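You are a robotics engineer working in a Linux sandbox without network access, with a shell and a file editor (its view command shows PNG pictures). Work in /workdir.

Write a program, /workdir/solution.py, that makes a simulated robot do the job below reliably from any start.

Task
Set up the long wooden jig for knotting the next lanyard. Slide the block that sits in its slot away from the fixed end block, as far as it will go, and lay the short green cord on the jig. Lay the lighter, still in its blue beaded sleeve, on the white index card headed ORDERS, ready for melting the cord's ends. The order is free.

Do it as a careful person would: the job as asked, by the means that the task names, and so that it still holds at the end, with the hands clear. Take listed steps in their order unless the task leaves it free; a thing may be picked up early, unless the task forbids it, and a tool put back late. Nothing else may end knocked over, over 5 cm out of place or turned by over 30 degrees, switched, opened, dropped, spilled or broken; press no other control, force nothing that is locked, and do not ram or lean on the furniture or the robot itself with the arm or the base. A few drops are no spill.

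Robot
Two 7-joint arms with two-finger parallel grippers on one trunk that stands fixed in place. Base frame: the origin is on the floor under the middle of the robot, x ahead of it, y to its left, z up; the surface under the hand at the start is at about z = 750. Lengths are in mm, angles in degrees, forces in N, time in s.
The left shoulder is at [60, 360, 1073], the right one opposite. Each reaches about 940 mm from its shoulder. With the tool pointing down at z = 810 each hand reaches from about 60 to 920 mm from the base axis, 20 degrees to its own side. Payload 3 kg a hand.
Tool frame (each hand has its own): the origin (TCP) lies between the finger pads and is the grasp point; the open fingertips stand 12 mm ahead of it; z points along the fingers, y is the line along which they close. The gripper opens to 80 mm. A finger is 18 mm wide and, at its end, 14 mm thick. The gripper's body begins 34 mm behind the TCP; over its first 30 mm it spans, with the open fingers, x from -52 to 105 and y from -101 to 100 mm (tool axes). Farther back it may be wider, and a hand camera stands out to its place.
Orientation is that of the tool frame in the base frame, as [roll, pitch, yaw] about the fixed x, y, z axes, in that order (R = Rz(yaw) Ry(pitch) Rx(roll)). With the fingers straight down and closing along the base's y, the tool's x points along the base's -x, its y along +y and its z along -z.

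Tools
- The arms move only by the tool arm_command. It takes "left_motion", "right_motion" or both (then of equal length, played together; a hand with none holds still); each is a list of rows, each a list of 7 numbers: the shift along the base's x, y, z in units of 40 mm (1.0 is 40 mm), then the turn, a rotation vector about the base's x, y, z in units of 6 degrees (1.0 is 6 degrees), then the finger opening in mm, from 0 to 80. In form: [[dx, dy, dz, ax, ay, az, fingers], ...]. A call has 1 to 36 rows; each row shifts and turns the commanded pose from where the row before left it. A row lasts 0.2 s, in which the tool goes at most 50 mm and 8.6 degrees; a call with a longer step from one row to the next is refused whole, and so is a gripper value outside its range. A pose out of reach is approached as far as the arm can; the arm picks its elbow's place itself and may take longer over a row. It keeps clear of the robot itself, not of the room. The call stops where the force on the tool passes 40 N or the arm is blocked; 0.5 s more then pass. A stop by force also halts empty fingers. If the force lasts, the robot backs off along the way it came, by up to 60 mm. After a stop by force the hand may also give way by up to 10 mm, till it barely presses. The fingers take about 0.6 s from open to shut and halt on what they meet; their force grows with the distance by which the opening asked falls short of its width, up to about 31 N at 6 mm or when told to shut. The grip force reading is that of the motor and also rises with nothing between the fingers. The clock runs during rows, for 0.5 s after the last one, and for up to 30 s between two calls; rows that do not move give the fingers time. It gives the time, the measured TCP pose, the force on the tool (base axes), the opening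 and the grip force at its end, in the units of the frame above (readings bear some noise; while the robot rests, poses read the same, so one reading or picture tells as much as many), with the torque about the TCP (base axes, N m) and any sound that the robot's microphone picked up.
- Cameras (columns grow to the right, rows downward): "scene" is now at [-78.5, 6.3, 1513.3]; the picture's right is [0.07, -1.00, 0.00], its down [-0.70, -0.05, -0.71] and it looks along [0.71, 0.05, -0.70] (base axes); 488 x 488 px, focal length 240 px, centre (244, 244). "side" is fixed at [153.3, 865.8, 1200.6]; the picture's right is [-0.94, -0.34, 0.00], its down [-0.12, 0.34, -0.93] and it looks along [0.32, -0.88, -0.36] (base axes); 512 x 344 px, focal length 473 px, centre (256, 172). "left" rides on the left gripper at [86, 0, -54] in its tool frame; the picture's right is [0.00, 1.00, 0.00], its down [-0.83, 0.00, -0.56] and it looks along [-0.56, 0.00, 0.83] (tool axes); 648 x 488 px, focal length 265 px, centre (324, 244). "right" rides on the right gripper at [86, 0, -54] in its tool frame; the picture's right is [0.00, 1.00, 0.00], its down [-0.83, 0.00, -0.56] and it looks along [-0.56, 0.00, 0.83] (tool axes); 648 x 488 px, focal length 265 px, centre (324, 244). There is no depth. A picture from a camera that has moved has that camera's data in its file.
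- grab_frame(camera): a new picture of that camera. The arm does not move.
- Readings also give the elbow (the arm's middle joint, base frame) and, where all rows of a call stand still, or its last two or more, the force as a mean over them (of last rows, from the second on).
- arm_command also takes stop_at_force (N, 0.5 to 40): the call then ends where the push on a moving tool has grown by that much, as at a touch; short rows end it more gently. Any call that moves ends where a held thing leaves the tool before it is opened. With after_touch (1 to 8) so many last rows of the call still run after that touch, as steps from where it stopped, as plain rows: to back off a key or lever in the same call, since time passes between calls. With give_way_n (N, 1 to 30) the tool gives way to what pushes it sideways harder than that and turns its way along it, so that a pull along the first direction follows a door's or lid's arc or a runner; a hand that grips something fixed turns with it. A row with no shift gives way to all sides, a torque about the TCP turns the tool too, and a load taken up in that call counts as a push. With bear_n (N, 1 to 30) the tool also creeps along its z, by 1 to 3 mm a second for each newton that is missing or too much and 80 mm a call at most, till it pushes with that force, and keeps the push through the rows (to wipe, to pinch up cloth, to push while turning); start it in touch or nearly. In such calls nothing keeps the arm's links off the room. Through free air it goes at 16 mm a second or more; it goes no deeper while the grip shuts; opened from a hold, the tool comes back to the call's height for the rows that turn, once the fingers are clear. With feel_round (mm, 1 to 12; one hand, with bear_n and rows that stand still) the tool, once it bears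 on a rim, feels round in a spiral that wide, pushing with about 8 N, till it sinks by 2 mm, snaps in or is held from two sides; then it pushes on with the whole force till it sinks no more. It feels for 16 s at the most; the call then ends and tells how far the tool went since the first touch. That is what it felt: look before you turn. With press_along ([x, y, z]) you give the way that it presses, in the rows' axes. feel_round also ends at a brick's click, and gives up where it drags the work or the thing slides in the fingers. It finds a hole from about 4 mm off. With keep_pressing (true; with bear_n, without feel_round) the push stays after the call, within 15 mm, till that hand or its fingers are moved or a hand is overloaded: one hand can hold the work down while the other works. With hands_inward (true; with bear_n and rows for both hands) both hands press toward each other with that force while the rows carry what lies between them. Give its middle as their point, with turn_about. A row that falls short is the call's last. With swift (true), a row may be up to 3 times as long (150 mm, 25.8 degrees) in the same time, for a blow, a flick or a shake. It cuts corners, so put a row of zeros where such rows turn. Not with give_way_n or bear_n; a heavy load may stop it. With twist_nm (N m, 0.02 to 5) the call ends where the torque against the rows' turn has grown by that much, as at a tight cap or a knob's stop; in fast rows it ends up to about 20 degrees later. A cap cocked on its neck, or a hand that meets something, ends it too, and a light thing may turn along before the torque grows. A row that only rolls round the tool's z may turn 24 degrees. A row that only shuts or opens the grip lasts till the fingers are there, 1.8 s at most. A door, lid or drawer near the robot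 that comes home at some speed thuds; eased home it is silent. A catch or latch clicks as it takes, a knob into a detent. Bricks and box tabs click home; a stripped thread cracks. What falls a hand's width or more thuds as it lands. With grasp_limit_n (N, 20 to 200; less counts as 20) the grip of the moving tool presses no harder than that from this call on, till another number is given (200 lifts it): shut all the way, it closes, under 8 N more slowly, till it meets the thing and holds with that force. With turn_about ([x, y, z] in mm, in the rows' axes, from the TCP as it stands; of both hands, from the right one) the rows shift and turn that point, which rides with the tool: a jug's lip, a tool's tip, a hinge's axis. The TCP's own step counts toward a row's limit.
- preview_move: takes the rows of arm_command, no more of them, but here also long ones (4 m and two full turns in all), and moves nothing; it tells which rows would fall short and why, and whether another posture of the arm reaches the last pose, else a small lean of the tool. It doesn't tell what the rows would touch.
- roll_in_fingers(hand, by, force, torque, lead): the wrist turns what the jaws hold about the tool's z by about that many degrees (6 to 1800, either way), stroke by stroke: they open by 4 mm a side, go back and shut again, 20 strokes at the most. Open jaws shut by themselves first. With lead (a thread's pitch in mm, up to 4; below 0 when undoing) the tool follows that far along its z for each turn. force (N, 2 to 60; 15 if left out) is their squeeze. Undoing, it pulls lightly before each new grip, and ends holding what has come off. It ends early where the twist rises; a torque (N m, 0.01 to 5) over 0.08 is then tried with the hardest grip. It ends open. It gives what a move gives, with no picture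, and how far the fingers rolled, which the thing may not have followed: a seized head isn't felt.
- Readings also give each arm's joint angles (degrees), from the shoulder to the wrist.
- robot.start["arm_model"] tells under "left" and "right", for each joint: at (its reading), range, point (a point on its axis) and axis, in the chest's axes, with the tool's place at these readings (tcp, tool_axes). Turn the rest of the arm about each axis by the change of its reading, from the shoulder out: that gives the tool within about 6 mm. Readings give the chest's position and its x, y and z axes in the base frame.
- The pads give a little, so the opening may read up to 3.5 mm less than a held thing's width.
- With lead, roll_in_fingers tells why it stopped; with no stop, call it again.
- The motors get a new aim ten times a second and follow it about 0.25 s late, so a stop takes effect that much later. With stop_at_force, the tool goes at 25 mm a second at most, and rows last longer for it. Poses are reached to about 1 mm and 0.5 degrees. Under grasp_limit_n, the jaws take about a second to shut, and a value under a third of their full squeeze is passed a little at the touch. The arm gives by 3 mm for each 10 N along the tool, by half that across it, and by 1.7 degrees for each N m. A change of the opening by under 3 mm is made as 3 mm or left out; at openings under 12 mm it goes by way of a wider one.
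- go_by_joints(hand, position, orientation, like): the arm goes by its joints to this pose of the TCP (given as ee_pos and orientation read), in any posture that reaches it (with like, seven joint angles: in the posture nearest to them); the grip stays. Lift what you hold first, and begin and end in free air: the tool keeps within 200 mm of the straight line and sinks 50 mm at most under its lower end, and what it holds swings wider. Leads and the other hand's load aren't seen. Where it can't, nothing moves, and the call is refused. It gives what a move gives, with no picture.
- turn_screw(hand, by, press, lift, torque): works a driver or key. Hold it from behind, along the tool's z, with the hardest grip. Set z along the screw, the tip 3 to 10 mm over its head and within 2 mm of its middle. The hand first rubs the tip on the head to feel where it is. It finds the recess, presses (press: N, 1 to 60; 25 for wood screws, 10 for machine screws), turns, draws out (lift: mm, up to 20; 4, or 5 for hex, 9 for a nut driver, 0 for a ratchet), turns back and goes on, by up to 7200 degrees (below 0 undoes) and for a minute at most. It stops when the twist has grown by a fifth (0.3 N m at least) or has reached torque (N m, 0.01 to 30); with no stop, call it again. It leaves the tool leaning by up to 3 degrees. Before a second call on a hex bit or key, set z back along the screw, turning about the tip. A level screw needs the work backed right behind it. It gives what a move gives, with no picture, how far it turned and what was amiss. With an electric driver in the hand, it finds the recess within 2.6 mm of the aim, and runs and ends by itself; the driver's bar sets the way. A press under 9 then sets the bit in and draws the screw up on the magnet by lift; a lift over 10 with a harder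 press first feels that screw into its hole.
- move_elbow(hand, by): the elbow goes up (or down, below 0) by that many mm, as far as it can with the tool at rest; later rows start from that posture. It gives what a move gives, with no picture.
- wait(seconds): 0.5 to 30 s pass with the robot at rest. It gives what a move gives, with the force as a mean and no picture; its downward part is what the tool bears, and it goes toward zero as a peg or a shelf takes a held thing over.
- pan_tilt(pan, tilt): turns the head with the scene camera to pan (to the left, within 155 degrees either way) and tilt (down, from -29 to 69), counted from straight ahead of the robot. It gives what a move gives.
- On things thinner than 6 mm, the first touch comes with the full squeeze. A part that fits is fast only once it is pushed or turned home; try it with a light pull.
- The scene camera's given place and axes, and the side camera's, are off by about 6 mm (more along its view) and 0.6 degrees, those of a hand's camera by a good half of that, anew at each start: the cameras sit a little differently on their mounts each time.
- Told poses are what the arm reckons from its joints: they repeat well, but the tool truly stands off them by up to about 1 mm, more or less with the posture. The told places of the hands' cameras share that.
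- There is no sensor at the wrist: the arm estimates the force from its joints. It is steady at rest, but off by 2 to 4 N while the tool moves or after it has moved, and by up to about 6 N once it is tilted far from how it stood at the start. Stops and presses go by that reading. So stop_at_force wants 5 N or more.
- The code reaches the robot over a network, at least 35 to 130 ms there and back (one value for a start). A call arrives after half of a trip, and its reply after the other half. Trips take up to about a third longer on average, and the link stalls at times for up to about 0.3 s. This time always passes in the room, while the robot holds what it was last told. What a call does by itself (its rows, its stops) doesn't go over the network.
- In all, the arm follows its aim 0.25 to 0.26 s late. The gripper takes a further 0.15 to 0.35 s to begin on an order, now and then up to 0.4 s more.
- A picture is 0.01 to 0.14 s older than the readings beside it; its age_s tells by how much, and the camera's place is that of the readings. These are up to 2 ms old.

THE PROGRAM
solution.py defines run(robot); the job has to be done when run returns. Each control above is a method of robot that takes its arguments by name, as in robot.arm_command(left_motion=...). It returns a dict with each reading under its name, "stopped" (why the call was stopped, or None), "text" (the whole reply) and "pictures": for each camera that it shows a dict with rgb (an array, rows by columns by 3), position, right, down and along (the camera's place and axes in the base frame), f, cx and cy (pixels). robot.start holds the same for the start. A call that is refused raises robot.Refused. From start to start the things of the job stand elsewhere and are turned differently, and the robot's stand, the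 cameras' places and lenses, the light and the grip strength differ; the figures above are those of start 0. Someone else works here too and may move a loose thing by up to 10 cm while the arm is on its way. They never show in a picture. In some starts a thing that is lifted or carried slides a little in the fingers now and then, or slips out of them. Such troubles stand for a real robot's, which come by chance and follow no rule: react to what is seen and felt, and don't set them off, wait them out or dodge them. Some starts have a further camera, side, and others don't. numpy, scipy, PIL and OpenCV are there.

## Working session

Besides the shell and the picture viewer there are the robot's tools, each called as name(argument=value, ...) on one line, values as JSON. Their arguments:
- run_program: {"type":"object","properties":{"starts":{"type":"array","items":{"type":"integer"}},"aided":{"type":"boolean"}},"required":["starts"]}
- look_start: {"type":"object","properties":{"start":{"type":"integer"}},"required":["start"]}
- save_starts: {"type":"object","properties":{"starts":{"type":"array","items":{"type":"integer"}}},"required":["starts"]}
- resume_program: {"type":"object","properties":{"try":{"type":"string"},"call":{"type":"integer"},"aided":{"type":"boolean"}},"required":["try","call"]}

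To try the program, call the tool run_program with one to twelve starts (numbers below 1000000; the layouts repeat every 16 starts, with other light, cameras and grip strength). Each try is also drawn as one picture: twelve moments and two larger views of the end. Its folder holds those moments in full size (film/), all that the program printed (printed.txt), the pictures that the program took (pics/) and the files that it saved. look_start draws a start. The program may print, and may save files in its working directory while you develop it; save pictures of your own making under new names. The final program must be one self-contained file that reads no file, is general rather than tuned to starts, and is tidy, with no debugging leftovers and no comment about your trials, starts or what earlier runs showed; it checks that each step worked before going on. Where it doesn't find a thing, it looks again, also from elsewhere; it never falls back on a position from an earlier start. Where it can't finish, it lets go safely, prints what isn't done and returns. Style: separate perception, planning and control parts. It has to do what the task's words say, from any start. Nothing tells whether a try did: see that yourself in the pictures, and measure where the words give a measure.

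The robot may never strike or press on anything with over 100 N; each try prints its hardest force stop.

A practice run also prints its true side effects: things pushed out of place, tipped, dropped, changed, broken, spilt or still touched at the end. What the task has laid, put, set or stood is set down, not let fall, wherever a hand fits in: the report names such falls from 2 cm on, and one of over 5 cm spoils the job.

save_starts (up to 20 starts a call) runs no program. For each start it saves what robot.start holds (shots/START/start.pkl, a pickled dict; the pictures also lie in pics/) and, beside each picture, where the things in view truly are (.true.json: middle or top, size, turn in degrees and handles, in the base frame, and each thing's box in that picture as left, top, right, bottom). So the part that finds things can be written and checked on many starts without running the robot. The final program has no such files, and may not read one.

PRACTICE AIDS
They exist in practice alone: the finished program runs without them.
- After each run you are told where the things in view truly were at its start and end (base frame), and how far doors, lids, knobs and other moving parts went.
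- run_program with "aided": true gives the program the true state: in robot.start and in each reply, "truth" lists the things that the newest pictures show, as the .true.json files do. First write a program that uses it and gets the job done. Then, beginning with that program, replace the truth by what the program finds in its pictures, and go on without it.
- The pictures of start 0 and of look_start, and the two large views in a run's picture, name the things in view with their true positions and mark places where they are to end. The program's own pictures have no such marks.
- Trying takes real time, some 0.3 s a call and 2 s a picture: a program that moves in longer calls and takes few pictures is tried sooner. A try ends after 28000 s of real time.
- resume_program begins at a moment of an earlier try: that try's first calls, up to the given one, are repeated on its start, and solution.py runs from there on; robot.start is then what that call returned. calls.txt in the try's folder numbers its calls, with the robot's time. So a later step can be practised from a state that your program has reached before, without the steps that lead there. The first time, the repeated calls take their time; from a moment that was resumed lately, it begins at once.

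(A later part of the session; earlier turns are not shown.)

run_program(starts=[2006,2109,2223,2307,2412,2504])

```text
start 2006: the program ran to its end; ended at 218 s after 93 calls; force stops 0; side effects: none; picture: runs/021_start2006/film.png
truly, at the start (base frame, mm): index card middle [596.0, 390.0, 751.0], turned 87.0 degrees; sliding block middle [373.0, -38.0, 780.0], slid to 0.0 (shut 0.0, open 102.0); paracord offcut middle [582.0, 49.0, 752.0]; bracelet jig middle [365.0, -26.0, 780.0], turned -88.0 degrees; paracord middle [703.0, -115.0, 753.0]; paracord middle [680.0, 353.0, 753.0]; beaded sleeve middle [775.0, -51.0, 758.0], turned 130.0 degrees; candle lid middle [850.0, -200.0, 791.0], turned -90.0 degrees; shaker lid middle [727.0, 435.0, 831.0], turned -52.0 degrees; pepper dial middle [726.0, 436.0, 830.0], turned to 90.0 degrees (shut 0.0, open 90.0); shaker lid middle [756.0, 398.0, 831.0], turned -70.0 degrees; salt dial middle [757.0, 398.0, 830.0], turned to 0.0 degrees (shut 0.0, open 90.0); candle tin middle [850.0, -200.0, 771.0], turned -90.0 degrees; left sunglasses arm middle [796.0, 226.0, 773.0], turned to -0.0 degrees (shut 0.0, open 82.0); pepper shaker middle [727.0, 435.0, 791.0], turned -52.0 degrees; black plunger middle [674.0, -472.0, 756.0], slid to -0.0 (shut 0.0, open 4.0)
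truly, at the end (base frame, mm): lighter middle [601.0, 395.0, 761.0], turned 162.0 degrees; index card middle [596.0, 390.0, 751.0], turned 87.0 degrees; sliding block middle [375.0, -144.0, 780.0], slid to 101.4 (shut 0.0, open 102.0); paracord offcut middle [351.0, -38.0, 768.0]; bracelet jig middle [364.0, -30.0, 780.0], turned -88.0 degrees; beaded sleeve middle [599.0, 390.0, 761.0], turned 162.0 degrees; spark wheel middle [609.0, 431.0, 761.0], turned to 0.0 degrees (shut 0.0, open 360.0); shaker lid middle [727.0, 435.0, 831.0], turned -52.0 degrees; pepper dial middle [726.0, 436.0, 830.0], turned to 90.0 degrees (shut 0.0, open 90.0); black plunger middle [674.0, -472.0, 756.0], slid to -0.0 (shut 0.0, open 4.0); cord lock middle [685.0, -469.0, 756.0], turned -75.0 degrees; paracord middle [680.0, 353.0, 753.0]; pepper shaker middle [727.0, 435.0, 791.0], turned -52.0 degrees; shaker lid middle [756.0, 398.0, 831.0], turned -70.0 degrees; salt dial middle [757.0, 398.0, 830.0], turned to 0.0 degrees (shut 0.0, open 90.0); salt shaker middle [756.0, 398.0, 791.0], turned -70.0 degrees
truly, parts that move: sliding block slides from 0 (shut) to 102 (open) mm: 0 at the start, 0 to 101.4 on the way, 101.4 at the end; pepper dial turns from 0 (shut) to 90 (open) degrees: 90 at the start, 90 to 90 on the way, 90 at the end; salt dial turns from 0 (shut) to 90 (open) degrees: 0 at the start, 0 to 0 on the way, 0 at the end; left sunglasses arm turns from 0 (shut) to 82 (open) degrees: -0 at the start, -0 to -0 on the way, -0 at the end; black plunger slides from 0 (shut) to 4 (open) mm: -0 at the start, -0 to -0 on the way, -0 at the end; right sunglasses arm turns from 0 (shut) to 90 (open) degrees: 0 at the start, 0 to 0 on the way, 0 at the end; gas lever slides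 from 0 (shut) to 3 (open) mm: -0 at the start, -0 to -0 on the way, -0 at the end; spark wheel turns from 0 (shut) to 360 (open) degrees: 0 at the start, 0 to 0 on the way, 0 at the end
Done.

start 2109: the program ran to its end; ended at 224 s after 98 calls; force stops 0; side effects: none; picture: runs/021_start2109/film.png
truly, at the start (base frame, mm): index card middle [573.0, 240.0, 751.0], turned 136.0 degrees; sliding block middle [381.0, -74.0, 780.0], slid to 0.0 (shut 0.0, open 102.0); paracord offcut middle [582.0, -1.0, 752.0]; bracelet jig middle [394.0, -81.0, 780.0], turned 120.0 degrees; paracord middle [680.0, 303.0, 753.0]; shaker lid middle [727.0, 385.0, 831.0], turned -52.0 degrees; pepper dial middle [726.0, 386.0, 830.0], turned to 90.0 degrees (shut 0.0, open 90.0); paracord middle [703.0, -165.0, 753.0]; shaker lid middle [756.0, 348.0, 831.0], turned -70.0 degrees; salt dial middle [757.0, 348.0, 830.0], turned to 0.0 degrees (shut 0.0, open 90.0); candle lid middle [850.0, -250.0, 791.0], turned -90.0 degrees; pepper shaker middle [727.0, 385.0, 791.0], turned -52.0 degrees; salt shaker middle [756.0, 348.0, 791.0], turned -70.0 degrees; beaded sleeve middle [775.0, -101.0, 758.0], turned 130.0 degrees; left sunglasses arm middle [796.0, 176.0, 773.0], turned to -0.0 degrees (shut 0.0, open 82.0); candle tin middle [850.0, -250.0, 771.0], turned -90.0 degrees
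truly, at the end (base frame, mm): lighter middle [578.0, 235.0, 761.0], turned 45.0 degrees; index card middle [573.0, 240.0, 751.0], turned 136.0 degrees; sliding block middle [359.0, 70.0, 780.0], slid to 101.6 (shut 0.0, open 102.0); paracord offcut middle [433.0, -7.0, 768.0]; bracelet jig middle [427.0, -21.0, 780.0], turned 123.0 degrees; beaded sleeve middle [574.0, 239.0, 761.0], turned 45.0 degrees; shaker lid middle [727.0, 385.0, 831.0], turned -52.0 degrees; black plunger middle [674.0, -522.0, 756.0], slid to -0.0 (shut 0.0, open 4.0); spark wheel middle [605.0, 212.0, 761.0], turned to -0.0 degrees (shut 0.0, open 360.0); cord lock middle [685.0, -519.0, 756.0], turned -75.0 degrees; paracord middle [680.0, 303.0, 753.0]; pepper shaker middle [727.0, 385.0, 791.0], turned -52.0 degrees; shaker lid middle [756.0, 348.0, 831.0], turned -70.0 degrees; salt dial middle [757.0, 348.0, 830.0], turned to 0.0 degrees (shut 0.0, open 90.0); salt shaker middle [756.0, 348.0, 791.0], turned -70.0 degrees; paracord offcut middle [616.0, 676.0, 752.0]
truly, parts that move: sliding block slides from 0 (shut) to 102 (open) mm: 0 at the start, 0 to 101.6 on the way, 101.6 at the end; pepper dial turns from 0 (shut) to 90 (open) degrees: 90 at the start, 90 to 90 on the way, 90 at the end; salt dial turns from 0 (shut) to 90 (open) degrees: 0 at the start, 0 to 0 on the way, 0 at the end; left sunglasses arm turns from 0 (shut) to 82 (open) degrees: -0 at the start, -0 to -0 on the way, -0 at the end; right sunglasses arm turns from 0 (shut) to 90 (open) degrees: 0 at the start, 0 to 0 on the way, 0 at the end; spark wheel turns from 0 (shut) to 360 (open) degrees: 0 at the start, 0 to 0 on the way, -0 at the end; gas lever slides from 0 (shut) to 3 (open) mm: -0 at the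 start, -0 to -0 on the way, -0 at the end; black plunger slides from 0 (shut) to 4 (open) mm: -0 at the start, -0 to -0 on the way, -0 at the end
Setback: the jig is no longer where it was seen
Done.

start 2223: the program ran to its end; ended at 218 s after 94 calls; force stops 0; side effects: none; picture: runs/021_start2223/film.png
truly, at the start (base frame, mm): index card middle [656.0, 330.0, 751.0], turned 94.0 degrees; sliding block middle [401.0, 89.0, 780.0], slid to 0.0 (shut 0.0, open 102.0); paracord offcut middle [632.0, -1.0, 752.0]; bracelet jig middle [393.0, 102.0, 780.0], turned -91.0 degrees; paracord middle [753.0, -165.0, 753.0]; shaker lid middle [777.0, 385.0, 831.0], turned -52.0 degrees; pepper dial middle [776.0, 386.0, 830.0], turned to 90.0 degrees (shut 0.0, open 90.0); shaker lid middle [806.0, 348.0, 831.0], turned -70.0 degrees; salt dial middle [807.0, 348.0, 830.0], turned to 0.0 degrees (shut 0.0, open 90.0); paracord middle [730.0, 303.0, 753.0]; beaded sleeve middle [825.0, -101.0, 758.0], turned 130.0 degrees; pepper shaker middle [777.0, 385.0, 791.0], turned -52.0 degrees; salt shaker middle [806.0, 348.0, 791.0], turned -70.0 degrees; candle lid middle [900.0, -250.0, 791.0], turned -90.0 degrees; candle tin middle [900.0, -250.0, 771.0], turned -90.0 degrees; bottle cap middle [983.0, -17.0, 950.0], turned -110.0 degrees
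truly, at the end (base frame, mm): lighter middle [657.0, 336.0, 761.0], turned 169.0 degrees; index card middle [656.0, 330.0, 751.0], turned 94.0 degrees; sliding block middle [398.0, -16.0, 780.0], slid to 101.5 (shut 0.0, open 102.0); paracord offcut middle [379.0, 92.0, 768.0]; bracelet jig middle [393.0, 98.0, 780.0], turned -91.0 degrees; spark wheel middle [661.0, 372.0, 761.0], turned to -0.0 degrees (shut 0.0, open 360.0); beaded sleeve middle [656.0, 330.0, 761.0], turned 169.0 degrees; shaker lid middle [777.0, 385.0, 831.0], turned -52.0 degrees; pepper dial middle [776.0, 386.0, 830.0], turned to 90.0 degrees (shut 0.0, open 90.0); black plunger middle [724.0, -522.0, 756.0], slid to -0.0 (shut 0.0, open 4.0); cord lock middle [735.0, -519.0, 756.0], turned -75.0 degrees; paracord middle [730.0, 303.0, 753.0]; pepper shaker middle [777.0, 385.0, 791.0], turned -52.0 degrees; shaker lid middle [806.0, 348.0, 831.0], turned -70.0 degrees; salt dial middle [807.0, 348.0, 830.0], turned to 0.0 degrees (shut 0.0, open 90.0); paracord offcut middle [666.0, 676.0, 752.0]
truly, parts that move: sliding block slides from 0 (shut) to 102 (open) mm: 0 at the start, 0 to 101.5 on the way, 101.5 at the end; pepper dial turns from 0 (shut) to 90 (open) degrees: 90 at the start, 90 to 90 on the way, 90 at the end; salt dial turns from 0 (shut) to 90 (open) degrees: 0 at the start, 0 to 0 on the way, 0 at the end; left sunglasses arm turns from 0 (shut) to 82 (open) degrees: -0 at the start, -0 to -0 on the way, -0 at the end; right sunglasses arm turns from 0 (shut) to 90 (open) degrees: 0 at the start, 0 to 0 on the way, 0 at the end; black plunger slides from 0 (shut) to 4 (open) mm: -0 at the start, -0 to -0 on the way, -0 at the end; spark wheel turns from 0 (shut)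 to 360 (open) degrees: 0 at the start, 0 to 0 on the way, -0 at the end; gas lever slides from 0 (shut) to 3 (open) mm: -0 at the start, -0 to -0 on the way, -0 at the end
Done.

start 2307: the program ran to its end; ended at 208 s after 92 calls; force stops 0; side effects: none; picture: runs/021_start2307/film.png
truly, at the start (base frame, mm): lighter middle [829.0, 3.0, 758.0], turned 130.0 degrees; index card middle [621.0, 354.0, 751.0], turned -40.0 degrees; sliding block middle [392.0, 140.0, 780.0], slid to 0.0 (shut 0.0, open 102.0); paracord offcut middle [632.0, 99.0, 752.0]; bracelet jig middle [399.0, 127.0, 780.0], turned 86.0 degrees; paracord middle [753.0, -65.0, 753.0]; beaded sleeve middle [825.0, -1.0, 758.0], turned 130.0 degrees; shaker lid middle [776.0, 486.0, 831.0], turned -52.0 degrees; pepper dial middle [776.0, 486.0, 830.0], turned to 90.0 degrees (shut 0.0, open 90.0); paracord middle [730.0, 403.0, 753.0]; bottle cap middle [983.0, 83.0, 950.0], turned -110.0 degrees; shaker lid middle [806.0, 448.0, 831.0], turned -70.0 degrees; salt dial middle [807.0, 448.0, 830.0], turned to 0.0 degrees (shut 0.0, open 90.0); pepper shaker middle [776.0, 486.0, 791.0], turned -52.0 degrees; candle lid middle [900.0, -150.0, 791.0], turned -90.0 degrees; right sunglasses arm middle [861.0, 156.0, 773.0], turned to 0.0 degrees (shut 0.0, open 90.0)
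truly, at the end (base frame, mm): lighter middle [624.0, 349.0, 761.0], turned 51.0 degrees; index card middle [621.0, 354.0, 751.0], turned -40.0 degrees; sliding block middle [399.0, 245.0, 780.0], slid to 101.4 (shut 0.0, open 102.0); paracord offcut middle [412.0, 139.0, 768.0]; bracelet jig middle [399.0, 131.0, 780.0], turned 86.0 degrees; beaded sleeve middle [620.0, 352.0, 761.0], turned 51.0 degrees; spark wheel middle [654.0, 328.0, 761.0], turned to 0.0 degrees (shut 0.0, open 360.0); black plunger middle [724.0, -421.0, 756.0], slid to -0.0 (shut 0.0, open 4.0); paracord middle [730.0, 403.0, 753.0]; cord lock middle [735.0, -419.0, 756.0], turned -75.0 degrees; shaker lid middle [776.0, 486.0, 831.0], turned -52.0 degrees; pepper dial middle [776.0, 486.0, 830.0], turned to 90.0 degrees (shut 0.0, open 90.0); pepper shaker middle [776.0, 486.0, 791.0], turned -52.0 degrees; shaker lid middle [806.0, 448.0, 831.0], turned -70.0 degrees; salt dial middle [807.0, 448.0, 830.0], turned to 0.0 degrees (shut 0.0, open 90.0); salt shaker middle [806.0, 448.0, 791.0], turned -70.0 degrees
truly, parts that move: sliding block slides from 0 (shut) to 102 (open) mm: 0 at the start, 0 to 101.4 on the way, 101.4 at the end; pepper dial turns from 0 (shut) to 90 (open) degrees: 90 at the start, 90 to 90 on the way, 90 at the end; salt dial turns from 0 (shut) to 90 (open) degrees: 0 at the start, 0 to 0 on the way, 0 at the end; right sunglasses arm turns from 0 (shut) to 90 (open) degrees: 0 at the start, 0 to 0 on the way, 0 at the end; left sunglasses arm turns from 0 (shut) to 82 (open) degrees: -0 at the start, -0 to -0 on the way, -0 at the end; black plunger slides from 0 (shut) to 4 (open) mm: -0 at the start, -0 to -0 on the way, -0 at the end; gas lever slides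 from 0 (shut) to 3 (open) mm: -0 at the start, -0 to -0 on the way, -0 at the end; spark wheel turns from 0 (shut) to 360 (open) degrees: 0 at the start, 0 to 0 on the way, 0 at the end
Done.

start 2412: the program ran to its end; ended at 213 s after 92 calls; force stops 0; side effects: none; picture: runs/021_start2412/film.png
truly, at the start (base frame, mm): index card middle [656.0, 322.0, 751.0], turned 84.0 degrees; sliding block middle [484.0, -76.0, 780.0], slid to 0.0 (shut 0.0, open 102.0); paracord offcut middle [632.0, 99.0, 752.0]; bracelet jig middle [492.0, -89.0, 780.0], turned 88.0 degrees; paracord middle [730.0, 403.0, 753.0]; shaker lid middle [806.0, 448.0, 831.0], turned -70.0 degrees; shaker lid middle [776.0, 486.0, 831.0], turned -52.0 degrees; pepper dial middle [776.0, 486.0, 830.0], turned to 90.0 degrees (shut 0.0, open 90.0); left sunglasses arm middle [846.0, 277.0, 773.0], turned to -0.0 degrees (shut 0.0, open 82.0); salt shaker middle [806.0, 448.0, 791.0], turned -70.0 degrees; pepper shaker middle [776.0, 486.0, 791.0], turned -52.0 degrees; right sunglasses arm middle [861.0, 156.0, 773.0], turned to 0.0 degrees (shut 0.0, open 90.0); sunglasses middle [920.0, 226.0, 771.0], turned -82.0 degrees; paracord middle [753.0, -65.0, 753.0]; beaded sleeve middle [825.0, -1.0, 758.0], turned 130.0 degrees; bottle cap middle [1002.0, 161.0, 950.0], turned -80.0 degrees
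truly, at the end (base frame, mm): lighter middle [655.0, 328.0, 761.0], turned 174.0 degrees; index card middle [656.0, 322.0, 751.0], turned 84.0 degrees; sliding block middle [487.0, 30.0, 780.0], slid to 101.3 (shut 0.0, open 102.0); paracord offcut middle [504.0, -77.0, 768.0]; bracelet jig middle [491.0, -84.0, 780.0], turned 88.0 degrees; spark wheel middle [656.0, 364.0, 761.0], turned to -0.0 degrees (shut 0.0, open 360.0); beaded sleeve middle [655.0, 322.0, 761.0], turned 174.0 degrees; black plunger middle [724.0, -421.0, 756.0], slid to -0.0 (shut 0.0, open 4.0); paracord middle [730.0, 403.0, 753.0]; cord lock middle [735.0, -419.0, 756.0], turned -75.0 degrees; shaker lid middle [776.0, 486.0, 831.0], turned -52.0 degrees; pepper dial middle [776.0, 486.0, 830.0], turned to 90.0 degrees (shut 0.0, open 90.0); pepper shaker middle [776.0, 486.0, 791.0], turned -52.0 degrees; shaker lid middle [806.0, 448.0, 831.0], turned -70.0 degrees; salt dial middle [807.0, 448.0, 830.0], turned to 0.0 degrees (shut 0.0, open 90.0); salt shaker middle [806.0, 448.0, 791.0], turned -70.0 degrees
truly, parts that move: sliding block slides from 0 (shut) to 102 (open) mm: 0 at the start, 0 to 101.3 on the way, 101.3 at the end; pepper dial turns from 0 (shut) to 90 (open) degrees: 90 at the start, 90 to 90 on the way, 90 at the end; left sunglasses arm turns from 0 (shut) to 82 (open) degrees: -0 at the start, -0 to -0 on the way, -0 at the end; right sunglasses arm turns from 0 (shut) to 90 (open) degrees: 0 at the start, 0 to 0 on the way, 0 at the end; black plunger slides from 0 (shut) to 4 (open) mm: -0 at the start, -0 to -0 on the way, -0 at the end; salt dial turns from 0 (shut) to 90 (open) degrees: 0 at the start, 0 to 0 on the way, 0 at the end; gas lever slides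 from 0 (shut) to 3 (open) mm: -0 at the start, -0 to -0 on the way, -0 at the end; spark wheel turns from 0 (shut) to 360 (open) degrees: 0 at the start, 0 to 0 on the way, -0 at the end
Done.

start 2504: the program ran to its end; ended at 195 s after 89 calls; force stops 0; side effects: none; picture: runs/021_start2504/film.png
truly, at the start (base frame, mm): lighter middle [829.0, -97.0, 758.0], turned 130.0 degrees; index card middle [644.0, 314.0, 751.0], turned 69.0 degrees; sliding block middle [512.0, -156.0, 780.0], slid to 0.0 (shut 0.0, open 102.0); paracord offcut middle [632.0, -1.0, 752.0]; bracelet jig middle [521.0, -168.0, 780.0], turned 95.0 degrees; paracord middle [730.0, 303.0, 753.0]; shaker lid middle [777.0, 385.0, 831.0], turned -52.0 degrees; pepper dial middle [776.0, 386.0, 830.0], turned to 90.0 degrees (shut 0.0, open 90.0); shaker lid middle [806.0, 348.0, 831.0], turned -70.0 degrees; salt dial middle [807.0, 348.0, 830.0], turned to 0.0 degrees (shut 0.0, open 90.0); pepper shaker middle [777.0, 385.0, 791.0], turned -52.0 degrees; salt shaker middle [806.0, 348.0, 791.0], turned -70.0 degrees; paracord middle [753.0, -165.0, 753.0]; left sunglasses arm middle [846.0, 176.0, 773.0], turned to -0.0 degrees (shut 0.0, open 82.0); black plunger middle [724.0, -522.0, 756.0], slid to -0.0 (shut 0.0, open 4.0); cord lock middle [735.0, -519.0, 756.0], turned -75.0 degrees
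truly, at the end (base frame, mm): lighter middle [646.0, 319.0, 761.0], turned 159.0 degrees; index card middle [644.0, 314.0, 751.0], turned 69.0 degrees; sliding block middle [500.0, -51.0, 780.0], slid to 101.6 (shut 0.0, open 102.0); paracord offcut middle [530.0, -154.0, 768.0]; bracelet jig middle [519.0, -164.0, 780.0], turned 95.0 degrees; spark wheel middle [657.0, 354.0, 761.0], turned to -0.0 degrees (shut 0.0, open 360.0); beaded sleeve middle [644.0, 314.0, 761.0], turned 159.0 degrees; shaker lid middle [777.0, 385.0, 831.0], turned -52.0 degrees; pepper dial middle [776.0, 386.0, 830.0], turned to 90.0 degrees (shut 0.0, open 90.0); black plunger middle [724.0, -522.0, 756.0], slid to -0.0 (shut 0.0, open 4.0); cord lock middle [735.0, -519.0, 756.0], turned -75.0 degrees; paracord middle [730.0, 303.0, 753.0]; pepper shaker middle [777.0, 385.0, 791.0], turned -52.0 degrees; shaker lid middle [806.0, 348.0, 831.0], turned -70.0 degrees; salt dial middle [807.0, 348.0, 830.0], turned to 0.0 degrees (shut 0.0, open 90.0); paracord offcut middle [666.0, 676.0, 752.0]
truly, parts that move: sliding block slides from 0 (shut) to 102 (open) mm: 0 at the start, 0 to 101.6 on the way, 101.6 at the end; pepper dial turns from 0 (shut) to 90 (open) degrees: 90 at the start, 90 to 90 on the way, 90 at the end; salt dial turns from 0 (shut) to 90 (open) degrees: 0 at the start, 0 to 0 on the way, 0 at the end; left sunglasses arm turns from 0 (shut) to 82 (open) degrees: -0 at the start, -0 to -0 on the way, -0 at the end; black plunger slides from 0 (shut) to 4 (open) mm: -0 at the start, -0 to -0 on the way, -0 at the end; spark wheel turns from 0 (shut) to 360 (open) degrees: 0 at the start, 0 to 0 on the way, -0 at the end; right sunglasses arm turns from 0 (shut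) to 90 (open) degrees: 0 at the start, 0 to 0 on the way, 0 at the end; gas lever slides from 0 (shut) to 3 (open) mm: -0 at the start, -0 to -0 on the way, -0 at the end
Done.
```

```bash
cd /workdir; md5sum solution.py runs/02[01]_*/solution.py | cut -c1-32 | sort | uniq -c; python3 - <<'EOF'
import glob,cv2,numpy as np
tiles=[]
for d in sorted(glob.glob('runs/02[01]_start*')):
    p=sorted(glob.glob(d+'/pics/*.png'))[-2:]
    a=cv2.imread(p[0])[110:290,150:500]; b=cv2.imread(p[1])[110:290,234:414]
    t=np.hstack([a,b]); cv2.putText(t,d.split('start')[1],(3,15),0,.5,(0,255,255),1); tiles.append(t)
cv2.imwrite('pics/m.png',np.vstack([np.hstack(tiles[i:i+3]) for i in range(0,12,3)]))
EOF
```

```text
     13 f4df9720ecf17b134b09981e42ab6a74
```

View /workdir/pics/m.png

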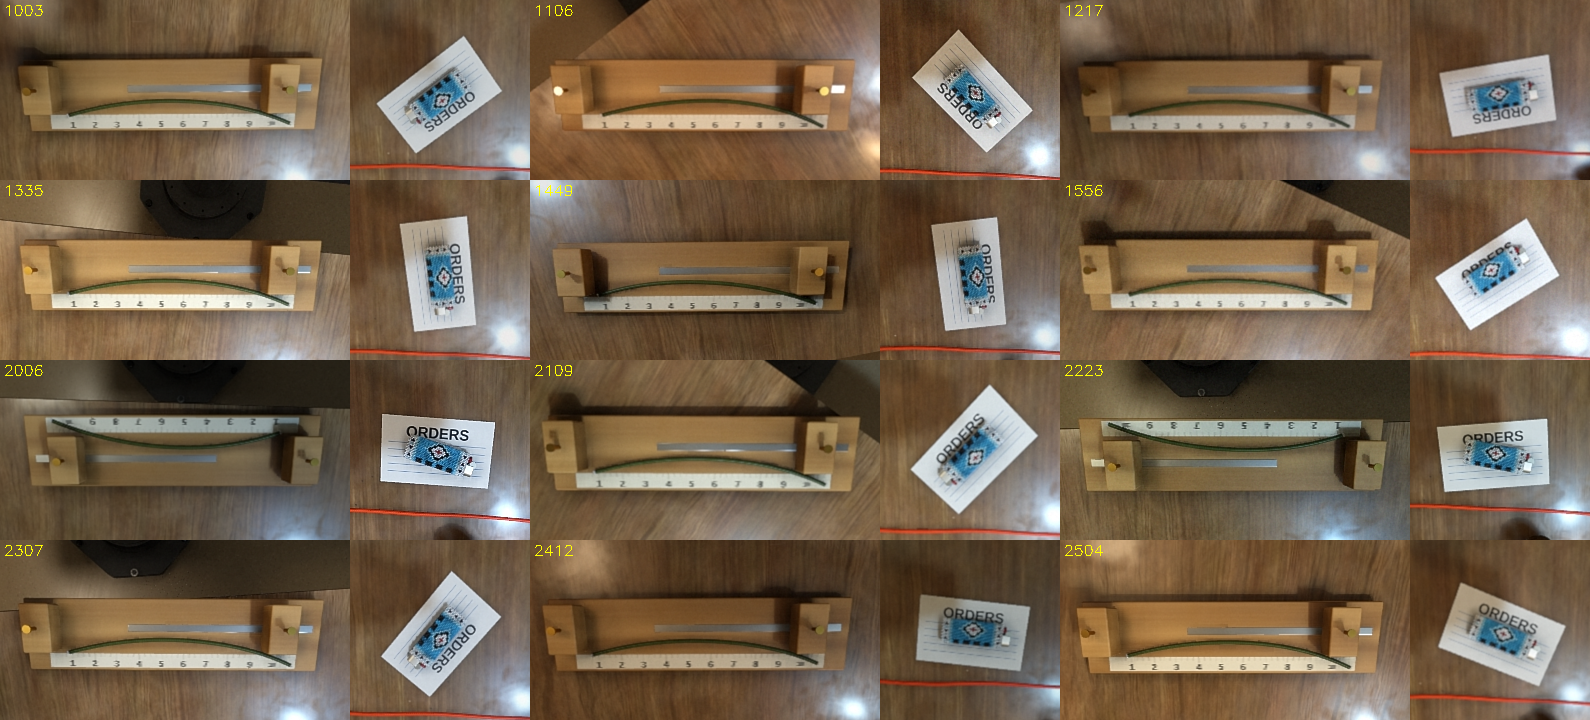

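```bash
cd /workdir; for f in runs/*/printed.txt; do if ! tail -3 $f | grep -q "^Done"; then echo "$f: $(grep -i -E 'not done|error' $f | tail -1 | cut -c1-150) || $(grep '^Setback' $f | cut -c1-70 | sort | uniq -c | sort -rn | head -1)"; fi; done | tail -22; md5sum solution.py
```

```text
runs/002_start8/printed.txt:  || 
runs/003_start8/printed.txt:  || 
runs/004_start11/printed.txt:  || 
runs/004_start5/printed.txt:  || 
runs/005_start11/printed.txt:  || 
runs/005_start5/printed.txt:  || 
runs/006_start16/printed.txt:  || 
runs/006_start18/printed.txt:  || 
runs/006_start19/printed.txt:  || 
runs/006_start23/printed.txt:  || 
runs/006_start25/printed.txt:  || 
runs/006_start29/printed.txt:  || 
runs/006_start30/printed.txt:  || 
runs/006_start31/printed.txt:  || 
runs/008_start19/printed.txt: Not done: the lighter is not laid on the card ||       6 Setback: no way was found to carry the lighter
runs/009_start23/printed.txt: Not done: the block is not slid to the end of its slot; the green cord is not laid on the jig ||       6 Setback: the jig's blocks are out of reach
runs/010_start23/printed.txt:  || 
runs/011_start96/printed.txt: Not done: the green cord is not laid on the jig ||       6 Setback: the block is still in the cord's way
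runs/012_start107/printed.txt: Not done: the lighter is not laid on the card ||       6 Setback: no way was found to carry the lighter
runs/012_start108/printed.txt: Not done: the lighter is not laid on the card ||       6 Setback: no way was found to carry the lighter
runs/012_start112/printed.txt: Not done: the lighter is not laid on the card ||       6 Setback: a hand fell short of its aim
f4df9720ecf17b134b09981e42ab6a74  solution.py
```

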